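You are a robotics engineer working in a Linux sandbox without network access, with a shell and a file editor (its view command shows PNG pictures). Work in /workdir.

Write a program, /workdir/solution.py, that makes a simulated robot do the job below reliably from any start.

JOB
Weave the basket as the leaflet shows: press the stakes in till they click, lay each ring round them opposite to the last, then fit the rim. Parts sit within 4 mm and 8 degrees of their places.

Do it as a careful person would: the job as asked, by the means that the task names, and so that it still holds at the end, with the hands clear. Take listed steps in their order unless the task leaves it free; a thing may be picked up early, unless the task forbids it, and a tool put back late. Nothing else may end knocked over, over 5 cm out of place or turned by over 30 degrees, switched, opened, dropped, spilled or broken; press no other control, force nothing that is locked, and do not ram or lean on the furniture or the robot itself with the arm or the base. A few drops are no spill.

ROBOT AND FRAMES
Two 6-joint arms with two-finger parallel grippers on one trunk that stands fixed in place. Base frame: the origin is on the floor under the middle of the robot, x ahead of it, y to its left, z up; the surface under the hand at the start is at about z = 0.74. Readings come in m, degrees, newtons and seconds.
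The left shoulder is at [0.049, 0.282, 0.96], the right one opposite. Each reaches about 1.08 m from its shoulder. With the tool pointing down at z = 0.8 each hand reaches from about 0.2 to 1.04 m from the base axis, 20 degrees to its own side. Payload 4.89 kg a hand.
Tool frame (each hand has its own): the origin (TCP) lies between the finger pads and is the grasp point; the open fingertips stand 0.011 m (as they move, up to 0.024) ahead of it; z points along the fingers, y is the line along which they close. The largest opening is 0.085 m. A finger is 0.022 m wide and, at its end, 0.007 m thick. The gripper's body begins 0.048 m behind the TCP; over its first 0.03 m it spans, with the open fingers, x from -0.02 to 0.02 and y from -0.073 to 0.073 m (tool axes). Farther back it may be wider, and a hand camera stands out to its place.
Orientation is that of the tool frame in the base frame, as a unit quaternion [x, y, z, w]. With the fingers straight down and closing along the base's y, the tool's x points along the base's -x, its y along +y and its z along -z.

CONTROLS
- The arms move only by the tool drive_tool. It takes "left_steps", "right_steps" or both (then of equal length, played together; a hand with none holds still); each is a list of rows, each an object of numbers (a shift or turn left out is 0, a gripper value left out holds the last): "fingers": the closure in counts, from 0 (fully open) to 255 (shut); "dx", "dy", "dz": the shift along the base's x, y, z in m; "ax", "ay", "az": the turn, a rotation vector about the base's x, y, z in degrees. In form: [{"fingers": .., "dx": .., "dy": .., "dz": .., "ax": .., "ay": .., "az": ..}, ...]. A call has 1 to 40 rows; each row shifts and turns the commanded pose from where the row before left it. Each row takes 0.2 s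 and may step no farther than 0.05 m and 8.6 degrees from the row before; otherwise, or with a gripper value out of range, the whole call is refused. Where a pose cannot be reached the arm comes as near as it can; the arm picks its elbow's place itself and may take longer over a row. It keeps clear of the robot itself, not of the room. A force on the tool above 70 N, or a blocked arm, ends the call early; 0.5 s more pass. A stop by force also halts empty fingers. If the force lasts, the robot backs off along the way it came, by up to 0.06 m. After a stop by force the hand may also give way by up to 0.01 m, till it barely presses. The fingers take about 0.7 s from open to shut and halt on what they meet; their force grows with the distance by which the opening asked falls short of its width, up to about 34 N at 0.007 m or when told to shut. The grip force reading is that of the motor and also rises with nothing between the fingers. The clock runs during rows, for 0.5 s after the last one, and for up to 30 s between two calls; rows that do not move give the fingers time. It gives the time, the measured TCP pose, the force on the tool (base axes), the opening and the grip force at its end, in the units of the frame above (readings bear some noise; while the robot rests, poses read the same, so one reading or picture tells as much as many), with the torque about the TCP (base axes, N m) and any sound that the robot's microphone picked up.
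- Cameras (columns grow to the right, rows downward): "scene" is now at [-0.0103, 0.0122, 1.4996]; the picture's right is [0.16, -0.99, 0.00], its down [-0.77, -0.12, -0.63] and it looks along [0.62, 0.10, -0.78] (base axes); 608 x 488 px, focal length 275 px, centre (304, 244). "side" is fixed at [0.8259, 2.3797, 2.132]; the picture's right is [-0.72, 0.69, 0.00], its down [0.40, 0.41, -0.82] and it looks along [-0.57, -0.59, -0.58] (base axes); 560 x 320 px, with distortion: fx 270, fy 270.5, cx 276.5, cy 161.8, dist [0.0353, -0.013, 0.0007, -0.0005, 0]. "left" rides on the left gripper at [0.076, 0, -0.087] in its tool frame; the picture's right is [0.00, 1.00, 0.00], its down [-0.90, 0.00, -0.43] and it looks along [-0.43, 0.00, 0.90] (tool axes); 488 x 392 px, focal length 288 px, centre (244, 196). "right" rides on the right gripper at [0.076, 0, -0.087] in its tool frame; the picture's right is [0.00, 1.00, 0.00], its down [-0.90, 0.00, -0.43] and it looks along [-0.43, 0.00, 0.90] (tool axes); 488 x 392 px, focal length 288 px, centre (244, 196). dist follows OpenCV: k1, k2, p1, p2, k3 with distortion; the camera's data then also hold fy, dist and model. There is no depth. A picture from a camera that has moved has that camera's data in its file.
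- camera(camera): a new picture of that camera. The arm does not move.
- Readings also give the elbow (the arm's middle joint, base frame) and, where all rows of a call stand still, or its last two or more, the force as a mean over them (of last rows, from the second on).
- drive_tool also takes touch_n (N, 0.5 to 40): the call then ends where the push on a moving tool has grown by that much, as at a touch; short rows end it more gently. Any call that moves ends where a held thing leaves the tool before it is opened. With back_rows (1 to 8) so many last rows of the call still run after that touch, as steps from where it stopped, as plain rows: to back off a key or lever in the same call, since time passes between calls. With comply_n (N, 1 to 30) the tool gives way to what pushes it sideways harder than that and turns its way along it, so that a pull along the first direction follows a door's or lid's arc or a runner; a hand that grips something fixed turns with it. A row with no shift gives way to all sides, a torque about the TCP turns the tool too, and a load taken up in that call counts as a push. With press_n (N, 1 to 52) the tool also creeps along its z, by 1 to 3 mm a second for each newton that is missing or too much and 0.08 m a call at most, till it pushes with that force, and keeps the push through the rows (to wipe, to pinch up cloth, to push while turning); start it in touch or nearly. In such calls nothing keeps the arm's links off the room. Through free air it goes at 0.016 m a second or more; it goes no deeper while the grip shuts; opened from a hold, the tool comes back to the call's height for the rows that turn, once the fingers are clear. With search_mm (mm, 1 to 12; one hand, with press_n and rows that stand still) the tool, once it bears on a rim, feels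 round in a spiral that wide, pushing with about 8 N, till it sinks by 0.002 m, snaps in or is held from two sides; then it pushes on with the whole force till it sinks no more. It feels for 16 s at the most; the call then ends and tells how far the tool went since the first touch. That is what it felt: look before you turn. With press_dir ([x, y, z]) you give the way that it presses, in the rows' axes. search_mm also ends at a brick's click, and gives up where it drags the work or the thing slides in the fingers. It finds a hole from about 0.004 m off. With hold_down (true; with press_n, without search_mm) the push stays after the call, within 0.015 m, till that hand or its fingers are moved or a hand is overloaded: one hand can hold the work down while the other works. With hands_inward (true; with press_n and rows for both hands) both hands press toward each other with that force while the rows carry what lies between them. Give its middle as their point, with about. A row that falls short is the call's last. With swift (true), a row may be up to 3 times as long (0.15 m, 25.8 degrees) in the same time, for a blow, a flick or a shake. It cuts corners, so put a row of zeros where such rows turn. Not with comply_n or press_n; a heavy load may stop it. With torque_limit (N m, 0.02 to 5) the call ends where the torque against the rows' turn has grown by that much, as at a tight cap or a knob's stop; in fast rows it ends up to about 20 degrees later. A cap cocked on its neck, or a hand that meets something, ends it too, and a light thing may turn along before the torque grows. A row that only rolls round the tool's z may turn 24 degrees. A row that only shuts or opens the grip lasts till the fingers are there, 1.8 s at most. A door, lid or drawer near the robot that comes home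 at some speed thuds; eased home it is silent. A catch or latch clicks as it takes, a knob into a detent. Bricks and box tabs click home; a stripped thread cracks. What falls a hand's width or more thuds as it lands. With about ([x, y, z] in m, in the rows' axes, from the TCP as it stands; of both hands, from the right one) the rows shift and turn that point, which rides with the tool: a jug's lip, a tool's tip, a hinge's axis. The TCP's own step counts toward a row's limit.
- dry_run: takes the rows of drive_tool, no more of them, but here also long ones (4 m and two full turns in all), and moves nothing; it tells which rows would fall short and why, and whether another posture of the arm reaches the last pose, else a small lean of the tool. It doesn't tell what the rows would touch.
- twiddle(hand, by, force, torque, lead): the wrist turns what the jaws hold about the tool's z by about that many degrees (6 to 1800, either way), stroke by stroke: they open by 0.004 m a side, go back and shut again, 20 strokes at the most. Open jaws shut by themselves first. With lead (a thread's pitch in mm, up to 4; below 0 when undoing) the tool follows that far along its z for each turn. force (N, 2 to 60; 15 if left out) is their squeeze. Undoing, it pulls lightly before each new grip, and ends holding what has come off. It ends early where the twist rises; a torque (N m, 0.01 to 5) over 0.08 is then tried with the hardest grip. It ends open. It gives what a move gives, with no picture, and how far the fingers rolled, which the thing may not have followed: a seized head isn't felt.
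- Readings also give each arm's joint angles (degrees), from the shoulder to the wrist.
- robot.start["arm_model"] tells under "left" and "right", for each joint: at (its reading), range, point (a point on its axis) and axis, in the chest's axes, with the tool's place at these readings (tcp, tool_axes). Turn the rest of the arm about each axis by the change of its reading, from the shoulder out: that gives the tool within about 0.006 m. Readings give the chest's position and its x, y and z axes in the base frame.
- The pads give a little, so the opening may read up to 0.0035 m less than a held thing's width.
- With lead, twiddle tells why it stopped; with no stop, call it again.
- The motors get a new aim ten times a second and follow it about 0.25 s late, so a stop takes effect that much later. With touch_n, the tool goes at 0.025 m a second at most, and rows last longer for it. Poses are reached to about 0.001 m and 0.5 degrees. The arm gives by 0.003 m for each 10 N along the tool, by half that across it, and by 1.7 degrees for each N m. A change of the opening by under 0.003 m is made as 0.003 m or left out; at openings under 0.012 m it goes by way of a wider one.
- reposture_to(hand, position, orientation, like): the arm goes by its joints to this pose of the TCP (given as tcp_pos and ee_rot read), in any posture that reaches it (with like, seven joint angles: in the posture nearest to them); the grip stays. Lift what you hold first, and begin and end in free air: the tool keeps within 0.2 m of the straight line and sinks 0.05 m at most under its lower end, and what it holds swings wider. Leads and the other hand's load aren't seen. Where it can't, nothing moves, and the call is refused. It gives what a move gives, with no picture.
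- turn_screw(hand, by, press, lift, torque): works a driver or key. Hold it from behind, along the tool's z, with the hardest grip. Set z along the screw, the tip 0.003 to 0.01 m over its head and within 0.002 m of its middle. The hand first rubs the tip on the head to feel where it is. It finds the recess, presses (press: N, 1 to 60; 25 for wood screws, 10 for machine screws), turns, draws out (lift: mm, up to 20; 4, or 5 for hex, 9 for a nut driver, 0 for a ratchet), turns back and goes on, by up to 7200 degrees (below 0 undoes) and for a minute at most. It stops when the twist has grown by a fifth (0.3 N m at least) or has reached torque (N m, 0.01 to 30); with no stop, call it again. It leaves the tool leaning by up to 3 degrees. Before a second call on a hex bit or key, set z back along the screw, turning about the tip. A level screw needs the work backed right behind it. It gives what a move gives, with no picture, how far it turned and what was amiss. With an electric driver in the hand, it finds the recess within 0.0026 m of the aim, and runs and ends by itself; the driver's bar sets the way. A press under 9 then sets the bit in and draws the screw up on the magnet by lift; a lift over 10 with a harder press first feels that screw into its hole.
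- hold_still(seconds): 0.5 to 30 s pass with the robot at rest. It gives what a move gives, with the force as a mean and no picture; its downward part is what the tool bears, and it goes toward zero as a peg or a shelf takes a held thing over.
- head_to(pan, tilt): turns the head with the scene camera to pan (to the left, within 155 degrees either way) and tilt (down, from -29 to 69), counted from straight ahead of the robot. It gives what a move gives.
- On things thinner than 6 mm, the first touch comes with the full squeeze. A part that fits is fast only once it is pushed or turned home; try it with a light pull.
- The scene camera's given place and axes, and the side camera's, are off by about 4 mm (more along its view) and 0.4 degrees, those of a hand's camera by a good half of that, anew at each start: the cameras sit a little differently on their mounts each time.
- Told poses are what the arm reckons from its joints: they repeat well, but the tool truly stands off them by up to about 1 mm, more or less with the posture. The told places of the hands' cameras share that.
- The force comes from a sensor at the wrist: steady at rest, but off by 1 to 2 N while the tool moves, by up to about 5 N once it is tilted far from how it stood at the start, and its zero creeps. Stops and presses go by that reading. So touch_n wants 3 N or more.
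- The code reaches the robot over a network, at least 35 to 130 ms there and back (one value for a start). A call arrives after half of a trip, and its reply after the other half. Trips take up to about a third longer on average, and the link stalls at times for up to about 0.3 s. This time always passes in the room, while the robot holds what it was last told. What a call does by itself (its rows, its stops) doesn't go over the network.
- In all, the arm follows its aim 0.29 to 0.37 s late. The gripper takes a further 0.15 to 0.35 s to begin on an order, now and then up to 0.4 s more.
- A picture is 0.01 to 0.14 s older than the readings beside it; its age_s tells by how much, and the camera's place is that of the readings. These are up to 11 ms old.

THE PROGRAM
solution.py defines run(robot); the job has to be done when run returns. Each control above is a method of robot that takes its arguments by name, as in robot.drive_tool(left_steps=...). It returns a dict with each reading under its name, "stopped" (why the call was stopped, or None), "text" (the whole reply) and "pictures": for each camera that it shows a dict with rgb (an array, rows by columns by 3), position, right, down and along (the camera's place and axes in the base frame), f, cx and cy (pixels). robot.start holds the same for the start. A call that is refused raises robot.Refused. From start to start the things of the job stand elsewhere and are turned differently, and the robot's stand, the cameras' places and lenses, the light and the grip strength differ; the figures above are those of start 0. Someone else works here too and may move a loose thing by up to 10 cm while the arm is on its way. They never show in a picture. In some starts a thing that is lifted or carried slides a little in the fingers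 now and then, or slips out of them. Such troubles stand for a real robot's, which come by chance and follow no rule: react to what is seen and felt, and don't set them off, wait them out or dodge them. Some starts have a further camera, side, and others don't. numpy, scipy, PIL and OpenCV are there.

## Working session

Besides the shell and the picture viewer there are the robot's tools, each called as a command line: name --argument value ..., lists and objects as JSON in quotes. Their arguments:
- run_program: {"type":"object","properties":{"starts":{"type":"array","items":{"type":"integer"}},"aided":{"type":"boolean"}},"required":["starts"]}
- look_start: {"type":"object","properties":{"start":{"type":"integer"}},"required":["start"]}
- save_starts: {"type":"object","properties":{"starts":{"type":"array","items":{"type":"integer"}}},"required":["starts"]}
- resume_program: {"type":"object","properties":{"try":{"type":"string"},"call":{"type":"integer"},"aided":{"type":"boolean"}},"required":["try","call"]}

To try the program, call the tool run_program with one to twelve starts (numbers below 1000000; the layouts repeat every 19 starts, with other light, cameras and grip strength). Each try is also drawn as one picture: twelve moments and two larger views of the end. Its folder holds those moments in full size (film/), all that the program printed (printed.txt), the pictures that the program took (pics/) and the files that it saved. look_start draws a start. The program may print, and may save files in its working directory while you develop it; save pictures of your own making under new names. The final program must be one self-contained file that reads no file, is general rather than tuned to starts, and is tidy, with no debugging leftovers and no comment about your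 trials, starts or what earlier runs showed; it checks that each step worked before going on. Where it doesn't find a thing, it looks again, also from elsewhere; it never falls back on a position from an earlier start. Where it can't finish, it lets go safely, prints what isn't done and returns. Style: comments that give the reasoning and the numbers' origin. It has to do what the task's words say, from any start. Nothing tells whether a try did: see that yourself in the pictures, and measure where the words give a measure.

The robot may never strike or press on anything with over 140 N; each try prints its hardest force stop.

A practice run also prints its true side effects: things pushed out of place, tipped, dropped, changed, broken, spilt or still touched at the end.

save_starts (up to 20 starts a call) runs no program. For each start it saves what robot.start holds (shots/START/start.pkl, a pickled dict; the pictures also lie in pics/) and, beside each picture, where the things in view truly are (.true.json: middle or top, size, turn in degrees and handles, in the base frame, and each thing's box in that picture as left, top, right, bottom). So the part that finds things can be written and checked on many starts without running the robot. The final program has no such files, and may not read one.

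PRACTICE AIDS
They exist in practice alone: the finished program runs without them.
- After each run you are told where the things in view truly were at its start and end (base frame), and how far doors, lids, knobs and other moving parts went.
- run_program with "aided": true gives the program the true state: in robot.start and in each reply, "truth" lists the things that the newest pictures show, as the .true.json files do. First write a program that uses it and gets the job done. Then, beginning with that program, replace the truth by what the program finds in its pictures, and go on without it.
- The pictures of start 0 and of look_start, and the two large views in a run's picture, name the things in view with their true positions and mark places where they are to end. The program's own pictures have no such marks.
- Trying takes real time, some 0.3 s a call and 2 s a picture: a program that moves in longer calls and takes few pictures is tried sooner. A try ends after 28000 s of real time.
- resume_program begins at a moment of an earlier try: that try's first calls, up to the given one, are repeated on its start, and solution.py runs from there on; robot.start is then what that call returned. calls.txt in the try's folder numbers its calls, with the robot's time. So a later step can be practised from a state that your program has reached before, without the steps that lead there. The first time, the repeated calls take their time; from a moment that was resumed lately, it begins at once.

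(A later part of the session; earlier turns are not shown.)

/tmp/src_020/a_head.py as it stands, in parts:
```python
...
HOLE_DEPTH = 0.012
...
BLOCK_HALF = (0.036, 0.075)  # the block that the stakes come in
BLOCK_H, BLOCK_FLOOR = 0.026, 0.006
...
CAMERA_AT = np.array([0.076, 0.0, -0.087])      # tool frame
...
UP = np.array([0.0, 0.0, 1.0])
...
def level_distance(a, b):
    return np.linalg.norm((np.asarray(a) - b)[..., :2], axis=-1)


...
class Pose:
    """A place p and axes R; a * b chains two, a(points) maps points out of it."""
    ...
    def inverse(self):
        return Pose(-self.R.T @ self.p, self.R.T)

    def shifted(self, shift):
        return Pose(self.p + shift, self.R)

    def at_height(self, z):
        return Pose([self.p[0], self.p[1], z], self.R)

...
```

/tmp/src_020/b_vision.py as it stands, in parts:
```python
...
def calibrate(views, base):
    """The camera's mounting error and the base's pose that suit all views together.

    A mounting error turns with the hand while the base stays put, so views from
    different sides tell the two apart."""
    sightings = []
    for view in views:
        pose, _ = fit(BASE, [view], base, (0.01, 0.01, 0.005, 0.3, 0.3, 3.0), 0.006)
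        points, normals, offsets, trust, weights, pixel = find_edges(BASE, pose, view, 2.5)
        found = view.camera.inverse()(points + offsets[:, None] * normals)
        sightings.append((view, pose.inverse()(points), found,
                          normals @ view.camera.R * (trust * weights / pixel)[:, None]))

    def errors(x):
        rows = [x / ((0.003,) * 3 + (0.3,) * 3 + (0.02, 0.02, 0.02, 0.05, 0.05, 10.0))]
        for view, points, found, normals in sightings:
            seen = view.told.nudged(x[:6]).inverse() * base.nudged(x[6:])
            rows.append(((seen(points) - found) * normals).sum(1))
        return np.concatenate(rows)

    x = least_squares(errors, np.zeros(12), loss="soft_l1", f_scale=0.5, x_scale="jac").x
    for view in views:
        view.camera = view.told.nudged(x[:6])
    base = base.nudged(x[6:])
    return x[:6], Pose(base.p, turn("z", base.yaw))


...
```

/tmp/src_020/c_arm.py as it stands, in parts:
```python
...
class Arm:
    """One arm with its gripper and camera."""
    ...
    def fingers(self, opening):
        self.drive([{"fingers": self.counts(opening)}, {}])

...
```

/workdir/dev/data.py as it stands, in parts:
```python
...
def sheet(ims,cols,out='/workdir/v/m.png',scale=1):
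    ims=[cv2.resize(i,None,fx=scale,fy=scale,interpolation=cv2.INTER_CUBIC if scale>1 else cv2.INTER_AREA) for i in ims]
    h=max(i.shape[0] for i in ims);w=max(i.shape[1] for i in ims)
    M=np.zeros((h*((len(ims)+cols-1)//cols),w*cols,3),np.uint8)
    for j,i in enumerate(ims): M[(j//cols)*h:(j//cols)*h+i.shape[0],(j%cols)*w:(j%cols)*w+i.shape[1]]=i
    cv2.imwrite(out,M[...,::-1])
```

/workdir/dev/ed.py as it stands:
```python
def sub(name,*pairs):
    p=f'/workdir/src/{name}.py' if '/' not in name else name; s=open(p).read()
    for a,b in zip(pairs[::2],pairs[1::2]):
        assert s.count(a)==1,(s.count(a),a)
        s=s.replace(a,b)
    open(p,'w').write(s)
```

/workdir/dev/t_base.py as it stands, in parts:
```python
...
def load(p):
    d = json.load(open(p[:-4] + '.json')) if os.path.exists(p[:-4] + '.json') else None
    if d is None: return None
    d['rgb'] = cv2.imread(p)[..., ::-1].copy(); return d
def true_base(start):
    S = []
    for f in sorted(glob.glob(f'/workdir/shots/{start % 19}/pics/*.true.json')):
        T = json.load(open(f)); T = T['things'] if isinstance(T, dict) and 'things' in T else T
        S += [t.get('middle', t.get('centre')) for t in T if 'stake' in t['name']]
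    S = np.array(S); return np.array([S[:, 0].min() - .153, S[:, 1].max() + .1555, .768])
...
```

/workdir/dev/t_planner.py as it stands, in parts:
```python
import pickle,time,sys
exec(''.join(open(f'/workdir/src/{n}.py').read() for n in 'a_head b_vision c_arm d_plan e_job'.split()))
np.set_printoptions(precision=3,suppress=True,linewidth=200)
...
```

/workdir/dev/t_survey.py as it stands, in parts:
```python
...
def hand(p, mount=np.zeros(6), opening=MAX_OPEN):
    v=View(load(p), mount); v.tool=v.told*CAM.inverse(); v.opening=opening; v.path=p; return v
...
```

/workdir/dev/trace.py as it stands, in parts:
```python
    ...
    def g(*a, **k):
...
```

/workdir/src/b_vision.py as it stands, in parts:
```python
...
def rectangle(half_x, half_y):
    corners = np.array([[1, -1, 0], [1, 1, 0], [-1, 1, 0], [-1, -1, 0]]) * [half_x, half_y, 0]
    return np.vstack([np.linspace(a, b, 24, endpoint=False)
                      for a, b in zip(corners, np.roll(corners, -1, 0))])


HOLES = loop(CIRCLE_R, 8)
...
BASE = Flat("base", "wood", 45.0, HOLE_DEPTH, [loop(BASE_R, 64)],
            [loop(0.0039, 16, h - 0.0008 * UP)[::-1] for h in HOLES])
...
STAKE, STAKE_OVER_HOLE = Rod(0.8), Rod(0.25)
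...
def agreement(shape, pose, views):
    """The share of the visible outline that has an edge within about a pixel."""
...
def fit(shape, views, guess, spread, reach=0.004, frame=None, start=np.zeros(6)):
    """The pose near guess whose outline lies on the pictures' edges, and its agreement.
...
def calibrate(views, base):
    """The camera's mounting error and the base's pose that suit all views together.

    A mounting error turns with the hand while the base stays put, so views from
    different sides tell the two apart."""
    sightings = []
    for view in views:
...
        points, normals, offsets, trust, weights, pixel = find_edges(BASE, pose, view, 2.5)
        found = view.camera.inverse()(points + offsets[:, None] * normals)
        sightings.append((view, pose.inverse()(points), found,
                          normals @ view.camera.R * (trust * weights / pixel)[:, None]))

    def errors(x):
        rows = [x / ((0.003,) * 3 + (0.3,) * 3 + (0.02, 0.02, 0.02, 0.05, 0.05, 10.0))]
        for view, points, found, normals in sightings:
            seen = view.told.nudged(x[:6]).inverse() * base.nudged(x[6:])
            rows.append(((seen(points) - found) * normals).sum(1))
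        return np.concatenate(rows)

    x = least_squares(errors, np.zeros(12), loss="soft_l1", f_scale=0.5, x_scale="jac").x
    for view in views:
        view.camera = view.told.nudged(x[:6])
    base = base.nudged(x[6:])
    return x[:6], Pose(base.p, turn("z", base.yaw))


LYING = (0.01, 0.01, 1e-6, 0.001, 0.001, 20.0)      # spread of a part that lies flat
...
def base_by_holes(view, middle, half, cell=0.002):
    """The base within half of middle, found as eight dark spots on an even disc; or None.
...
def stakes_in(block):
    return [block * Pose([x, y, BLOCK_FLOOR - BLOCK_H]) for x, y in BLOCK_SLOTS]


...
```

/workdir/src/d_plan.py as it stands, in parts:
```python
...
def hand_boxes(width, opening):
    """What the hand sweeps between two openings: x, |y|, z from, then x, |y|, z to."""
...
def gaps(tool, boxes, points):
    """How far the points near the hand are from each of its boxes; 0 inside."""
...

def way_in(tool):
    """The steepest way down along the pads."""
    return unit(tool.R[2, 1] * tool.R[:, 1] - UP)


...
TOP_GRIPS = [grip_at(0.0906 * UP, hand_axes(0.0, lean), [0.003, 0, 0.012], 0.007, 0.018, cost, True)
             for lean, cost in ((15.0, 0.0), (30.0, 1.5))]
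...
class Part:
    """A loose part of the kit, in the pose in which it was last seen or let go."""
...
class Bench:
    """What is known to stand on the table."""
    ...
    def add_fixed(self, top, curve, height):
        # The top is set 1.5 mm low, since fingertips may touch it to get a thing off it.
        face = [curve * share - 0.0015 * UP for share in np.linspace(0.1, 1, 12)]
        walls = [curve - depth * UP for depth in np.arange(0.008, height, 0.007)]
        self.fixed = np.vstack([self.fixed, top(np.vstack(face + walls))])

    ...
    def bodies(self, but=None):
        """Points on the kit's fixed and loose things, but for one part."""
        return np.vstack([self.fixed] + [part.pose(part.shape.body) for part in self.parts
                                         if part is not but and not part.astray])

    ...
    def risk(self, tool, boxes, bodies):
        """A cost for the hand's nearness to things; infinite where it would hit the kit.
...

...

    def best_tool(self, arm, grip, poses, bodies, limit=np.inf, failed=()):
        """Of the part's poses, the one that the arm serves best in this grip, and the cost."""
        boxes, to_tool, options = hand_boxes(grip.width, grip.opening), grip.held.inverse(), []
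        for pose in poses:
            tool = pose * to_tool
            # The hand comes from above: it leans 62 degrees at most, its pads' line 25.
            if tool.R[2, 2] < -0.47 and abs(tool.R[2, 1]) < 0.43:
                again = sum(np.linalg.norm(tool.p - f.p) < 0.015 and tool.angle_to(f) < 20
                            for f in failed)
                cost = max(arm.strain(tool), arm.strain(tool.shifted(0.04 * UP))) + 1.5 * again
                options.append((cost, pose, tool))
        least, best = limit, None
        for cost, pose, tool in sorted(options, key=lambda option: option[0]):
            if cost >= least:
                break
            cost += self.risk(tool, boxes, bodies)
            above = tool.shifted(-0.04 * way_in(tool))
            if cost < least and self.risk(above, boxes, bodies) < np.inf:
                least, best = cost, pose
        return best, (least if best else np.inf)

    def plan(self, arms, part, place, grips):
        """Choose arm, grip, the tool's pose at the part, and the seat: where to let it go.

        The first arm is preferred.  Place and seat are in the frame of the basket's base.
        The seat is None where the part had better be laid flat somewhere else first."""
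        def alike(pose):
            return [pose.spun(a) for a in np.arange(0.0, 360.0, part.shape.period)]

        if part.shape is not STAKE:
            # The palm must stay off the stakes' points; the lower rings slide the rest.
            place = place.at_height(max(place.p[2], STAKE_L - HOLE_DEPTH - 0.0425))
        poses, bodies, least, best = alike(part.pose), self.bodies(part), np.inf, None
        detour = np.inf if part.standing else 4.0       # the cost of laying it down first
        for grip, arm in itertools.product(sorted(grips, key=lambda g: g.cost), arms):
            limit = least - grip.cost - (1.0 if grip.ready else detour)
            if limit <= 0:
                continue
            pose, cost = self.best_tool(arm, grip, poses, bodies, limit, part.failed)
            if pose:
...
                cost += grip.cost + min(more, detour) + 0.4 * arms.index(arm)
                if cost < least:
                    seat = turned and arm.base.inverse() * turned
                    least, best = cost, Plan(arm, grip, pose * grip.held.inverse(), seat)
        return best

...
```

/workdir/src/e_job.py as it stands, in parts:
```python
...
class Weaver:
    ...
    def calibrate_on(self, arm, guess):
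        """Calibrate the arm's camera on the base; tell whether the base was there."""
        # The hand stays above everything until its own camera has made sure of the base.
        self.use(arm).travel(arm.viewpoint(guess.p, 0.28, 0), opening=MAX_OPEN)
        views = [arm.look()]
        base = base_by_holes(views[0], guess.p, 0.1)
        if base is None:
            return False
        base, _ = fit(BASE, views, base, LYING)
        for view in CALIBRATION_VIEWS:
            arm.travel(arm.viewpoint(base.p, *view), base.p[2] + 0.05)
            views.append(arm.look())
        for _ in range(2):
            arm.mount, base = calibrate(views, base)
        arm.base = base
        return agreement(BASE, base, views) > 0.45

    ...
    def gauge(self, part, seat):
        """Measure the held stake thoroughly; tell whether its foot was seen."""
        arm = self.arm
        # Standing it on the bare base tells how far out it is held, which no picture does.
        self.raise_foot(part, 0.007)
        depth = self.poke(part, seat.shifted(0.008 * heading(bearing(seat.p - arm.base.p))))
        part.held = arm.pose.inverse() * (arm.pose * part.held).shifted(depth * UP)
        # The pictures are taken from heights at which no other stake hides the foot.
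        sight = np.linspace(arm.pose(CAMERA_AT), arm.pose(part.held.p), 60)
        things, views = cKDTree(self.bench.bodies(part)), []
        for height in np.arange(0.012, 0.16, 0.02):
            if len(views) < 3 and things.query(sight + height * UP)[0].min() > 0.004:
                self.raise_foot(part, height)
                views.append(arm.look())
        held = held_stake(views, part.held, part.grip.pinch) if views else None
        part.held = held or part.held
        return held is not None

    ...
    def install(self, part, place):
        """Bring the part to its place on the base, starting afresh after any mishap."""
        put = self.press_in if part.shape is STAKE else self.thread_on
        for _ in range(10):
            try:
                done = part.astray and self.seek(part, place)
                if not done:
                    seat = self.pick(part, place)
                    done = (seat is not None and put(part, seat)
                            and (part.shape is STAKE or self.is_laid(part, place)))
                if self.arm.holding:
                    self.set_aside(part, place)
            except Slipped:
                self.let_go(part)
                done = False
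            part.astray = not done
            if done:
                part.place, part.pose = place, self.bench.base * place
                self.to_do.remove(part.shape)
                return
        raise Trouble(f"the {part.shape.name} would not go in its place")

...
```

View /workdir/v/s40.png

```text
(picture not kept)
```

```bash
cd /workdir && grep -n "def base_by_holes" src/b_vision.py && PYTHONPATH=dev python - <<'E'
from ed import *
sub('b_vision', '''        pose, _ = fit(BASE, [view], base, (0.01, 0.01, 0.005, 0.3, 0.3, 3.0), 0.006)
''', '''        # From opposite sides the base may seem a centimetre apart, so each view seeks it anew.
        guess = Pose((base_by_holes(view, base.p, 0.02) or base).p, base.R)
        pose, _ = fit(BASE, [view], guess, (0.01, 0.01, 0.005, 0.3, 0.3, 3.0), 0.003)
''')
sub('d_plan', '''    def best_tool(self, arm''', '''    def in_sight(self, grip, seats, bodies):
        """The seats, or only those at which no other stake hides the held one's foot, if any."""
        eye, things = grip.held.inverse()(CAMERA_AT), cKDTree(bodies)
        sight = np.linspace(eye, 0.1 * eye, 50) + (HOLE_DEPTH + 0.007) * UP
        return [seat for seat in seats if things.query(seat(sight))[0].min() > 0.003] or seats

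    def best_tool(self, arm''', '''                turned, more = self.best_tool(
                    arm, grip, alike(arm.base * place) if grip.ready else [], bodies, detour)
''', '''                seats = alike(arm.base * place) if grip.ready else []
                seats = self.in_sight(grip, seats, bodies) if part.standing else seats
                turned, more = self.best_tool(arm, grip, seats, bodies, detour)
''')
E
dev/build.sh; cat dev/t_planner.py | head -40; cd dev; python - <<'E'
from t_survey import *
for d,side,sl,s in (('019_start20','right',slice(1,7),20),('020_start40','right',slice(1,7),40),('020_start40','left',slice(8,14),40)):
    P=sorted(glob.glob(f'/workdir/runs/{d}/pics/*_{side}.png'))[sl]; b=true_base(s)
    V=[hand(p) for p in P]; base=base_by_holes(V[0], b, .1); base,q0=fit(BASE,V[:1],base,LYING)
    for _ in range(2): m,base=calibrate(V,base)
    print('  ',m*[1000,1000,1000,1,1,1],(base.p-b)*1000,base.yaw,np.array([agreement(BASE,base,[v]) for v in V]))
E
python t_survey.py | cut -c1-70
```

```text
372:def base_by_holes(view, middle, half, cell=0.002):
ok 753 1.0
import pickle,time,sys
exec(''.join(open(f'/workdir/src/{n}.py').read() for n in 'a_head b_vision c_arm d_plan e_job'.split()))
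np.set_printoptions(precision=3,suppress=True,linewidth=200)
class Rb: start=pickle.load(open('/workdir/shots/0/start.pkl','rb'))
for B in ([.605,.117,.768],[.755,.167,.768],[.755,.017,.768]):
    arms=[Arm(Rb,'left'),Arm(Rb,'right')]; base=Pose(B)
    for a in arms: a.base=base
    b=Bench(base); K=base.shifted([.175,-.215,-.002]); b.add_fixed(K,rectangle(*BLOCK_HALF),BLOCK_H)
    b.parts=[Part(STAKE,p) for p in stakes_in(K)]
    st=sorted(b.parts,key=lambda p:level_distance(p.middle,base.p)); holes=sorted(HOLES,key=lambda h:-level_distance(base(h),K.p))
    T=b.on_table(B)
    extra=[(Part(STAKE,STAKE.lying(T+[-.1,-.1,0],y)),Pose(holes[-1]-.012*UP)) for y in (0.,100.)]
    jobs=[(p,Pose(h-.012*UP)) for p,h in zip(st,holes)]
    jobs=jobs[:7]+extra+jobs[7:]+[(Part(RINGS['white'],RINGS['white'].lying(T+[.103,.271,0],8.)),Pose(.03*UP)),(Part(RINGS['green'],RINGS['white'].lying(T+[.055,-.139,0],38.)),Pose(.04*UP).spun(45)),(Part(RIM,RIM.lying(T+[.155,0,0],10.)),Pose(.088*UP))]
    for p,pl in jobs:
        t=time.time()
        try: arm,g,tool,seat=b.plan(arms,p,pl)
        except Trouble as e: print(e); continue
        t=time.time()-t
        if seat is None: print(p.shape.name,'aside'); continue
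        goal=seat*g.held.inverse(); arm.pose=tool; p.grip,p.held=g,g.held
        hov=(seat.shifted(.024*UP) if p.shape is STAKE else seat.at_height(.895))*g.held.inverse()
        u=time.time(); w=b.lowest_way(arm,p,hov)
        print(p.shape.name,arm.side,f'{t:.1f}s {time.time()-u:.1f}s a{180-g.held.tilt:.0f}',g.pinch.p,tool.p,round(tool.yaw),goal.p,round(goal.yaw),'way',round(w[0].p[2],3))
        if p in b.parts: p.pose=seat
   [-1.546  2.169  5.862 -0.491 -0.044 -0.08 ] [ 0.288 -0.953 -0.635] 0.03237035258052856 [0.773 0.819 0.739 0.765 0.76  0.707]
   [ 2.204  0.363  1.307  0.031 -0.056 -0.033] [ 0.722 -0.441  0.462] 0.18534898799794064 [0.617 0.721 0.641 0.679 0.575 0.637]
   [-1.855 -1.282 -0.338  0.118  0.014 -0.053] [-0.307 -0.036 -0.413] -0.059827888447841815 [0.907 0.85  0.893 0.884 0.956 0.643]
020 43 q 0.87 0.77 [-0.3 -0.9 -1. ] [-0.5 -1.  -0.2] 0.1 0.1 *0.54/0.1
020 42 q 0.85 0.80 [-0.6 -0.5 -0.5] [-0.3 -0.9 -1.5] -0.1 0.2 *0.55/0.
020 41 q 0.82 0.77 [-0.5 -0.2 -0.6] [ 0.6  0.2 -0.5] 0.4 0.1 *0.56/0.1
020_start40 AttributeError("'NoneType' object has no attribute 'invers
020 39 q 0.82 0.81 [-0.6  0.4  0.3] [-0.2 -1.  -0.2] 0.1 -0.1 *0.50/0.
020 38 q 0.87 0.81 [-0.3  0.1 -0.3] [-0.7  0.7 -0.8] 0.3 0.4 *0.54/0.1
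019 32 q 0.78 0.80 [-0.5  1.1 -1. ] [-1.   0.8 -0.5] 0.0 0.3 *0.56/0.1
019 27 q 0.87 0.80 [-0.7 -0.1 -0.2] [-0.3 -0.7 -1.1] -0.1 -0.1 *0.52/0
019 25 q 0.75 0.73 [ 0.4 -1.1  0.5] [ 0.1 -0.4 -0. ] 0.2 0.2 *0.54/0.2
019 23 q 0.77 0.69 [ 0.3 -0.3 -0.6] [ 0.5 -0.1 -0.9] -0.0 0.0 *0.52/0.
019 22 q 0.85 0.76 [ 0.1  0.  -0.2] [-0.6  0.2 -0.7] -0.0 0.1 *0.52/0.
019 20 q 0.82 0.76 [-0.4  0.1 -0.7] [ 0.1 -0.8 -0.2] 0.2 0.4 *0.47/0.1
017 33 q 0.86 0.66 [ 0.6 -0.1 -0.2] [0.5 0.4 0.1] -0.1 -0.0 *0.51/0.18
017 30 q 0.77 0.83 [ 0.3 -1.3  0.7] [ 0.2 -1.1 -0.3] -0.1 -0.1 *0.55/0
017 26 q 0.87 0.78 [0.3 0.  0. ] [-0.3  0.2 -0.3] 0.2 0.1 *0.55/0.17 0
017 24 q 0.87 0.79 [ 0.5 -0.6 -0.3] [ 1.  -2.1 -0.1] -0.0 -0.0 *0.53/0
017 21 q 0.84 0.75 [-0.8  0.1 -0.5] [-0.8 -0.3 -0.4] -0.0 -0.1 *0.52/0
017 19 q 0.87 0.76 [ 0.1  0.1 -0.4] [ 0.1 -0.3 -0.5] 0.1 0.2 *0.53/0.1
016 35 q 0.87 0.77 [ 0.2 -0.1  0.3] [-0.4 -0.5 -0.2] 0.2 -0.0 *0.55/0.
016 31 q 0.85 0.77 [-0.  -1.4 -0.5] [ 0.5 -0.8 -0.2] 0.2 0.1 *0.51/0.1
016 29 q 0.86 0.82 [-0.  -0.3 -0. ] [ 0.5 -1.2 -0.4] -0.0 -0.2 *0.51/0
016 28 q 0.85 0.77 [-0.1 -0.6 -0.1] [-1.2 -0.6 -0.1] 0.2 0.2 *0.57/0.1
016 18 q 0.89 0.79 [-0.2 -0.  -0.6] [ 0.1 -1.1 -0.8] 0.1 0.2 *0.53/0.1
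016 17 q 0.81 0.68 [-0.4 -0.8 -0.1] [-0.5 -1.1  0.3] 0.7 0.4 *0.54/0.1
015 9 q 0.84 0.79 [-0.1 -0.6 -0.3] [-0.9 -0.3 -1.3] 0.1 -0.1 *0.57/0.1
015 16 q 0.84 0.71 [0.3 0.4 0.2] [ 0.2  0.7 -0.1] -0.0 -0.2 *0.52/0.13
015 15 q 0.79 0.80 [-0.2 -0.1 -0.5] [-0.7  0.3 -0.6] 0.3 0.1 *0.52/0.1
015 12 q 0.83 0.78 [-0.4 -0.7 -0.7] [-0.4 -0.9 -0.1] -0.3 -0.0 *0.56/0
015 11 q 0.78 0.78 [-0.  -0.9  0.3] [-0.1 -1.3  0.1] -0.1 -0.3 *0.54/0
015 10 q 0.77 0.69 [ 0.3  0.1 -0.2] [-0.9 -0.2  0.2] -0.0 0.2 *0.25/0.
014 6 q 0.83 0.79 [ 0.3 -0.5 -0.1] [ 0.3 -0.6 -0.1] 0.2 0.1 *0.56/0.19
014 4 q 0.82 0.73 [-0.3  0.5  0.1] [-0.6  0.4  0.3] -0.1 -0.0 *0.54/0.
014 3 q 0.84 0.76 [ 0.6 -0.8 -0.8] [0.3 0.2 0.1] 0.0 0.2 *0.51/0.16 0.
014 2 q 0.77 0.77 [-0.1 -0.2  0.1] [ 0.1 -0.5 -0.6] 0.3 0.1 *0.54/0.18
012 8 q 0.90 0.74 [ 0.9 -0.2  0.4] [-0.   0.5  0.2] 0.0 0.2 *0.52/0.16
012 7 q 0.82 0.78 [ 0.1  0.1 -0.8] [-0.2  0.3  0.5] -0.0 -0.2 *0.54/0.
012 14 q 0.90 0.78 [ 0.1 -0.8  0.8] [-0.6  0.1 -0.6] -0.0 0.1 *0.55/0.
012 13 q 0.73 0.67 [ 0.1 -0.5 -0.5] [0.1 0.2 0.5] 0.2 -0.1 *0.51/0.22 
011 5 q 0.82 0.68 [ 0.8 -1.1  0.2] [-0.   0.   0.1] 0.1 0.1 *0.53/0.15
011 1 q 0.79 0.74 [-0.1 -0.6 -0.2] [ 0.5 -0.3 -0.4] 0.0 -0.1 *0.47/0.1
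```

```bash
cd /workdir && cp /tmp/src_020/d_plan.py src/d_plan.py && PYTHONPATH=dev python - <<'E'
from ed import *
sub('d_plan', '''def way_in(tool):''', '''def hidden(point, tool, bodies):
    """Whether one of the bodies stands between the hand's camera and the point."""
    return cKDTree(np.linspace(tool(CAMERA_AT), point, 60)).query(bodies)[0].min() < 0.004


def way_in(tool):''',
'''limit=np.inf, failed=()):
        """Of the part's poses, the one that the arm serves best in this grip, and the cost."""
''', '''limit=np.inf, failed=(), watch=()):
        """Of the part's poses, the one that the arm serves best in this grip, and the cost.

        It shuns the tool poses that failed, and those that hide the points to watch."""
''', '''            cost += self.risk(tool, boxes, bodies)
''', '''            cost += self.risk(tool, boxes, bodies)
            cost += 0.7 * sum(hidden(point, tool, bodies) for point in watch)
''', '''        for grip, arm in itertools.product(sorted(grips''', '''        watch = [self.base(place.at_height(0.007).p)] if part.shape is STAKE else []    # its hole
        for grip, arm in itertools.product(sorted(grips''',
'''                turned, more = self.best_tool(
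                    arm, grip, alike(arm.base * place) if grip.ready else [], bodies, detour)
''', '''                seats = alike(arm.base * place) if grip.ready else []
                turned, more = self.best_tool(arm, grip, seats, bodies, detour, watch=watch)
''')
sub('e_job', '''        sight = np.linspace(arm.pose(CAMERA_AT), arm.pose(part.held.p), 60)
        things, views = cKDTree(self.bench.bodies(part)), []
        for height in np.arange(0.012, 0.16, 0.02):
            if len(views) < 3 and things.query(sight + height * UP)[0].min() > 0.004:
''', '''        stood, bodies, views = arm.pose, self.bench.bodies(part), []
        for height in np.arange(0.012, 0.16, 0.02):
            tool = stood.shifted(height * UP)
            if len(views) < 3 and not hidden(tool(part.held.p), tool, bodies):
''', 'return agreement(BASE, base, views) > 0.45', 'return agreement(BASE, base, views) > 0.5')
E
dev/build.sh; cat > dev/t_sight.py <<'E'
from t_base import *
import pickle,time
class Rb: start=pickle.load(open('/workdir/shots/0/start.pkl','rb'))
_h=hidden
for B in sorted({tuple(np.round(true_base(s),2)+0) for s in range(19)}):
  for on in (0,1):
    import t_base; t_base.hidden=_h if on else (lambda *a: False)
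    arms=[Arm(Rb,'right'),Arm(Rb,'left')]; base=Pose(B)
    for a in arms: a.base=base
    b=Bench(base); K=base.shifted([.175,-.215,-.002]); b.add_fixed(K,rectangle(*BLOCK_HALF),BLOCK_H)
    b.parts=[Part(STAKE,p) for p in stakes_in(K)]
    st=sorted(b.parts,key=lambda p:level_distance(p.middle,base.p)); holes=sorted(HOLES,key=lambda h:-level_distance(base(h),K.p)); out=[]; t=time.time()
    for p,h in zip(st,holes):
        pl=Pose(h-.012*UP); arm,g,tool,seat=b.plan(arms,p,pl,TOP_GRIPS); goal=base*seat*g.held.inverse(); bod=b.bodies(p)
        room=gaps(goal,hand_boxes(g.width,g.opening),bod).min(initial=.02)
        out.append(f"{arm.side[0]}{180-g.held.tilt:.0f}:{goal.yaw:.0f}/{room*1000:.0f}{'H'*int(_h(base(h+.007*UP),goal.shifted(.019*UP),bod))}")
        p.pose=base*pl
    print(np.array(B[:2]),on,*out,f'{time.time()-t:.1f}s')
E
cd dev; python t_sight.py
```

```text
ok 753 0.8
[0.6  0.02] 0 r15:30/20 r15:30/10H r15:60/11 r15:-15/9H r15:90/8 r15:90/8 r15:-15/9H r15:45/8 0.1s
[0.6  0.02] 1 r15:30/20 r15:45/8 r15:60/11 r15:-45/8 r15:90/8 r15:90/8 r15:0/7 r15:45/8 0.2s
[0.6  0.12] 0 r15:45/20 r15:30/10H r15:60/11 r15:-15/9H r15:90/8 r15:90/8 r15:-15/9H r15:45/8 0.2s
[0.6  0.12] 1 r15:45/20 r15:45/8 r15:60/11 l15:-45/8 r15:90/8 r15:90/8 r15:0/7 r15:45/8 0.4s
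[0.6  0.17] 0 l15:-15/20 l15:15/9H r15:60/11 l15:-30/10H r15:90/8 r15:90/8 r15:-15/9H r15:45/8 0.2s
[0.6  0.17] 1 l15:-15/20 l15:0/7 r15:60/11 l15:-45/8 r15:90/8 r15:90/8 r15:0/7 r15:45/8 0.4s
[0.66 0.02] 0 r15:30/20 r15:30/10H r15:60/11 r15:-15/9H r15:90/8 r15:90/8 r15:-15/9H r15:45/8 0.2s
[0.66 0.02] 1 r15:30/20 r15:45/8 r15:60/11 r15:-45/8 r15:90/8 r15:90/8 r15:0/7 r15:45/8 0.3s
[0.66 0.07] 0 r15:30/20 r15:30/10H r15:60/11 r15:-15/9H r15:90/8 r15:90/8 r15:-15/9H r15:45/8 0.2s
[0.66 0.07] 1 r15:30/20 r15:45/8 r15:60/11 r15:-45/8 r15:90/8 r15:90/8 r15:0/7 r15:45/8 0.4s
[0.66 0.12] 0 r15:45/20 r15:30/10H r15:60/11 r15:-15/9H r15:90/8 r15:90/8 r15:-15/9H r15:45/8 0.2s
[0.66 0.12] 1 r15:45/20 r15:45/8 r15:60/11 l15:-45/8 r15:90/8 r15:90/8 r15:0/7 r15:45/8 0.4s
[0.66 0.17] 0 l15:-15/20 l15:15/9H r15:60/11 l15:-30/10H r15:90/8 r15:90/8 r15:-15/9H r15:45/8 0.2s
[0.66 0.17] 1 l15:-15/20 l15:0/7 r15:60/11 l15:-45/8 r15:90/8 r15:90/8 r15:0/7 r15:45/8 0.4s
[0.7  0.02] 0 r15:30/20 r15:30/10H r15:60/11 r15:-15/9H r15:90/8 r15:90/8 r15:-15/9H r15:45/8 0.1s
[0.7  0.02] 1 r15:30/20 r15:45/8 r15:60/11 r15:-45/8 r15:90/8 r15:90/8 r15:0/7 r15:45/8 0.2s
[0.7  0.12] 0 r15:30/20 r15:30/10H r15:60/11 r15:-15/9H r15:90/8 r15:90/8 r15:-15/9H r15:45/8 0.2s
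[0.7  0.12] 1 r15:30/20 r15:45/8 r15:60/11 r15:-45/8 r15:90/8 r15:90/8 r15:0/7 r15:45/8 0.3s
[0.76 0.02] 0 r15:30/20 r15:30/10H r15:60/11 r15:-15/9H r15:90/8 r15:90/8 r15:-15/9H r15:45/8 0.1s
[0.76 0.02] 1 r15:30/20 r15:45/8 r15:60/11 r15:-45/8 r15:90/8 r15:90/8 r15:0/7 r15:45/8 0.2s
```

```bash
cd /workdir && PYTHONPATH=dev python - <<'E'
from ed import *
sub('e_job', '''            except Slipped:
''', '''            except Slipped:
                print(f"The {part.shape.name} slipped from the fingers.")
''')
E
for s in 43 40; do awk '{printf "%s", substr($4,1,1)}' runs/020_start$s/calls.txt; echo; done; cat dev/brief.sh; python - <<'E'
import cv2, numpy as np, glob, json
P=sorted(glob.glob('runs/020_start43/pics/*.png'))[18:]
print(len(P))
im=[cv2.resize(cv2.imread(p),(183,147),interpolation=cv2.INTER_AREA) for p in P]
for i,p in zip(im,P): cv2.putText(i,p.split('/')[-1][:5],(2,12),0,0.45,(0,0,255),1)
im+= [im[0]*0]*(-len(im)%9)
cv2.imwrite('v/s43.png',np.vstack([np.hstack(im[i:i+9]) for i in range(0,len(im),9)]))
E
```

```text
ddcdcdcdcdcdcdcddcddcdcdcdcdcdcddcdcddddddddcddddddddddddddddcddddddddddddddddcddddddddddcdcdcdcddddddddddddddcddddddddddddcdcdcdcddddddddddddddddcdddddddddddddcdddddddddddcddddddddddddcdcdcdcdddddddddddddddcddddddddddddcdcdcdcdddddddcdddddddcddddddcddcdddddddcddddddcdddcdddddddcddddddcddcdddddddcddddddcddcdddddddddcdcdddddddcddddddcddcdddddddcddddddcdddcdddddddcddddddcdddcdddddddcdddddcddcdddddddddcdcdddddddddcdcdddddddcddddddcdd
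ddcdchcdcdcdcdcdcdcddcdcdcdcdcdcddcddcdcdcdcdcdcddcdcddddddddcdddddddddddddddcddddddddddddcdcdcdcddddddddddddddddcddddddddddddddddcdddddddcdcdcdcddddddddddddcddddddddddddddddcdddddddddddddddcdddddddcdcdcdcddddddddddddddddcddddddddddddcdcdcdcdddddddddcdddddcddddddcddcdddddddcddddddcdddcdddddddcddddddcddcdddddcddddddcddcdddddddcddddddcddcdcdcdcdcdcdcdcdcdcdcdcdcdcdcdcdcdcdcdcdcdcdcdcdcdddddddddcdcdcdcdcdcdddddddddddcdcdddddddcddddddcddcdddddddcddddddcddcdddddddcddddddcddcdddddddcddddddcdd
#!/bin/bash
# condensed log of a run
python - "$@" <<'P'
import sys,re
out=[];cur=''
for l in open(f'/workdir/runs/{sys.argv[1]}/log.txt'):
    s=re.sub(r' +',' ',l.strip()); s=re.sub(r'(\d\.\d\d\d)\d',r'\1',s).replace('0.','.').replace('[ ','[').replace(' ]',']')
    if s.startswith('>install'): out.append(cur); cur=s[9:].split('[')[0].strip('< ')+':'
    elif s.startswith('>plan') and '=' in s and not cur.endswith('aside'):
        m=re.search(r'\((\w)\w+, G\(pinch\[(\S+).* (c\S+ a\S+ h\S+) (\w)',s); t=f' {m[1]}({m[3]} {m[4]})'.replace('(c.0 a15 h.091 T)','').replace('(c.0 a0 h-.003 T)','') if m else ' noplan'
        if not cur.endswith(t): cur+=t
    elif s.startswith('INJECTED'): cur+=' DROP'
    elif s.startswith('SLIPPED'): cur+=' SLIP'+s[8:]
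    elif s.startswith('ORACLE'): pass
    elif s.startswith('>pick') and ('DROP' in cur or 'SLIP' in cur or 'aside' in cur or 'gone' in cur): cur+=' @'+s[s.index('['):s.index('>',2)]
    elif 'hunt =' in s:
        m=re.search(r't(\d+), (\d?\.\d\d)',s); cur+=f' H{m[2]}t{m[1]}' if m else ' H-'
    elif s.startswith('>follow_base'):
        t=' '+re.search(r'y-?\d+',s.split('=')[-1])[0].replace('y-0','y0').replace('y','b')
        if t!=globals().get('last'): cur+=t
        last=t
    elif s.startswith('>shove'): cur+=' SHOVE'
    elif s.startswith('<poke'): cur+=' p%d'%round(1000*float(s.split()[2]))
    elif s.startswith('<gauge'): cur+=' G'+s.split()[2][0]
    elif s.startswith('<confirm = False'): cur+=' gone'
    elif s.startswith('<pick = None'): cur+=' nopick'
    elif s.startswith('>set_aside'): cur+=' aside'
    elif s.startswith(('<press_in','<thread_on','<is_laid')): cur+=' '+s[1:5]+s.split()[2][0]
    elif s.startswith('!install'): cur+=' '+s[9:]
    elif s.startswith('drive') and '{}' in s and 'stopped' in s and 'held' not in s: cur+=' FORCE!'
print('\n'.join(x[:700] for x in out[1:]+[cur]))
P
59
```

View /workdir/v/s43.png

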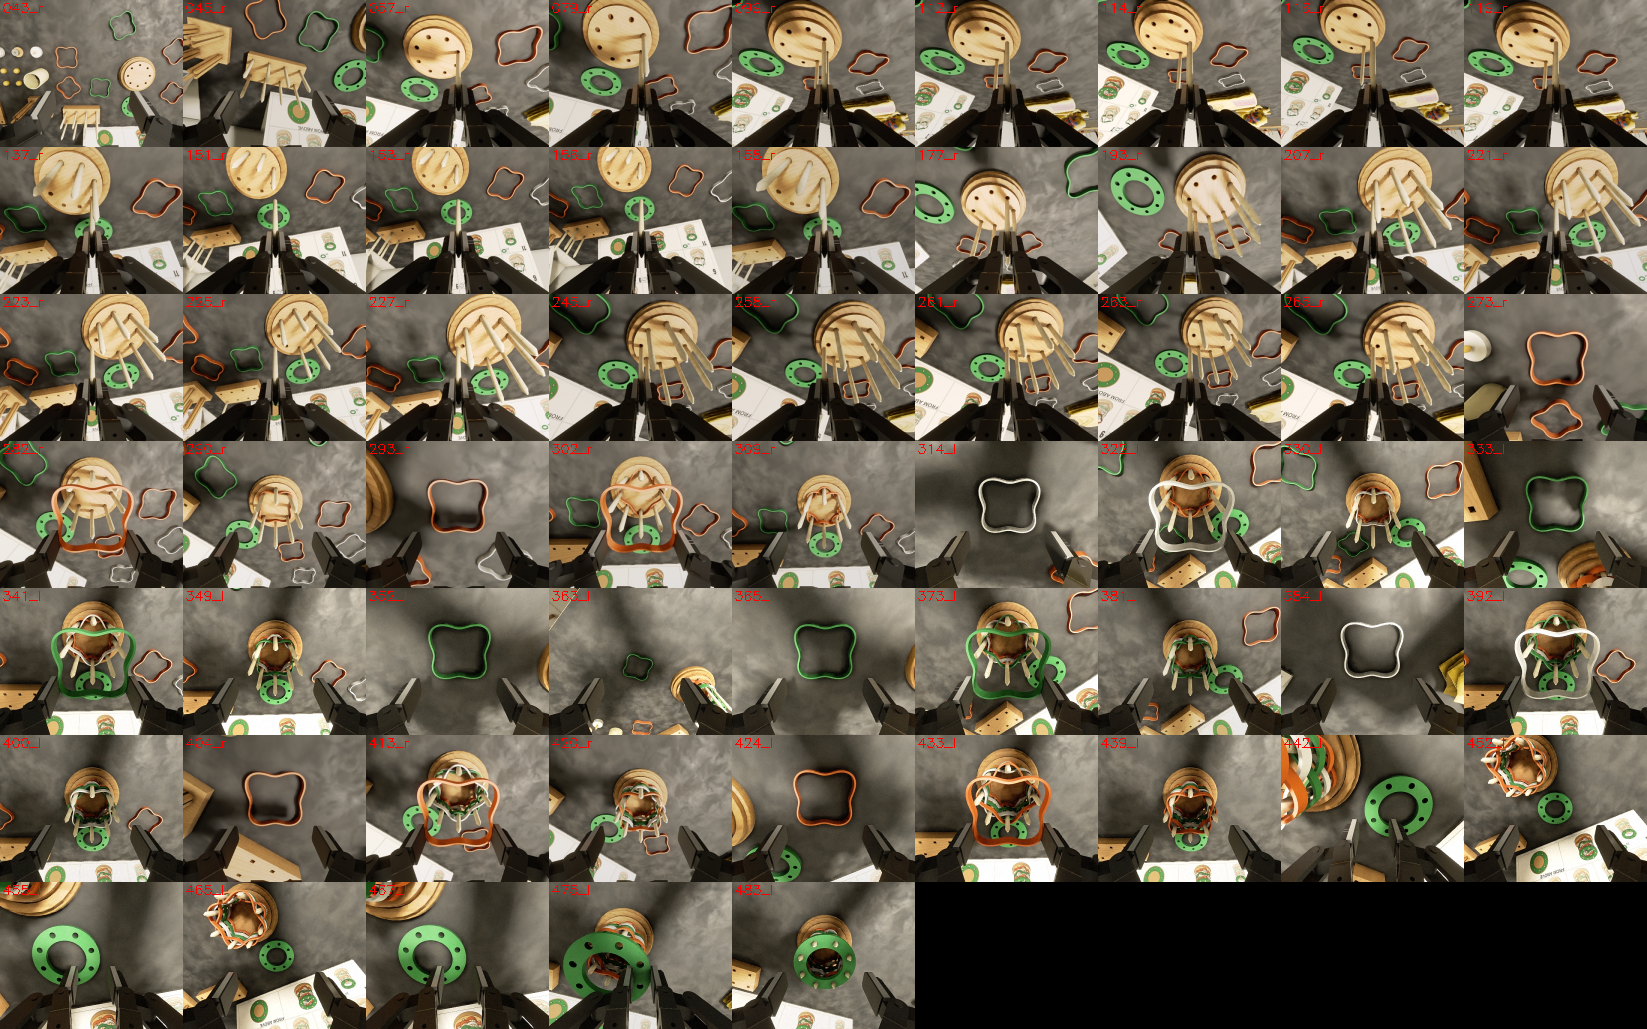

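```bash
cd /workdir && cat > dev/sheet.py <<'E'
import cv2, numpy as np, glob, sys
r,a,b=sys.argv[1],int(sys.argv[2]),int(sys.argv[3]); n=int(sys.argv[4]) if len(sys.argv)>4 else 7
P=[p for p in sorted(glob.glob(f'/workdir/runs/{r}/pics/*.png')) if a<=int(p.split('/')[-1].split('_')[0])<=b]
w=1600//n; im=[cv2.resize(cv2.imread(p),(w,int(w*.8)),interpolation=cv2.INTER_AREA) for p in P]
for i,p in zip(im,P): cv2.putText(i,p.split('/')[-1][:5],(2,12),0,0.45,(0,0,255),1)
im+= [im[0]*0]*(-len(im)%n)
cv2.imwrite('/workdir/v/sheet.png',np.vstack([np.hstack(im[i:i+n]) for i in range(0,len(im),n)]))
E
python dev/sheet.py 020_start40 400 505
```

```text
(no output)
```

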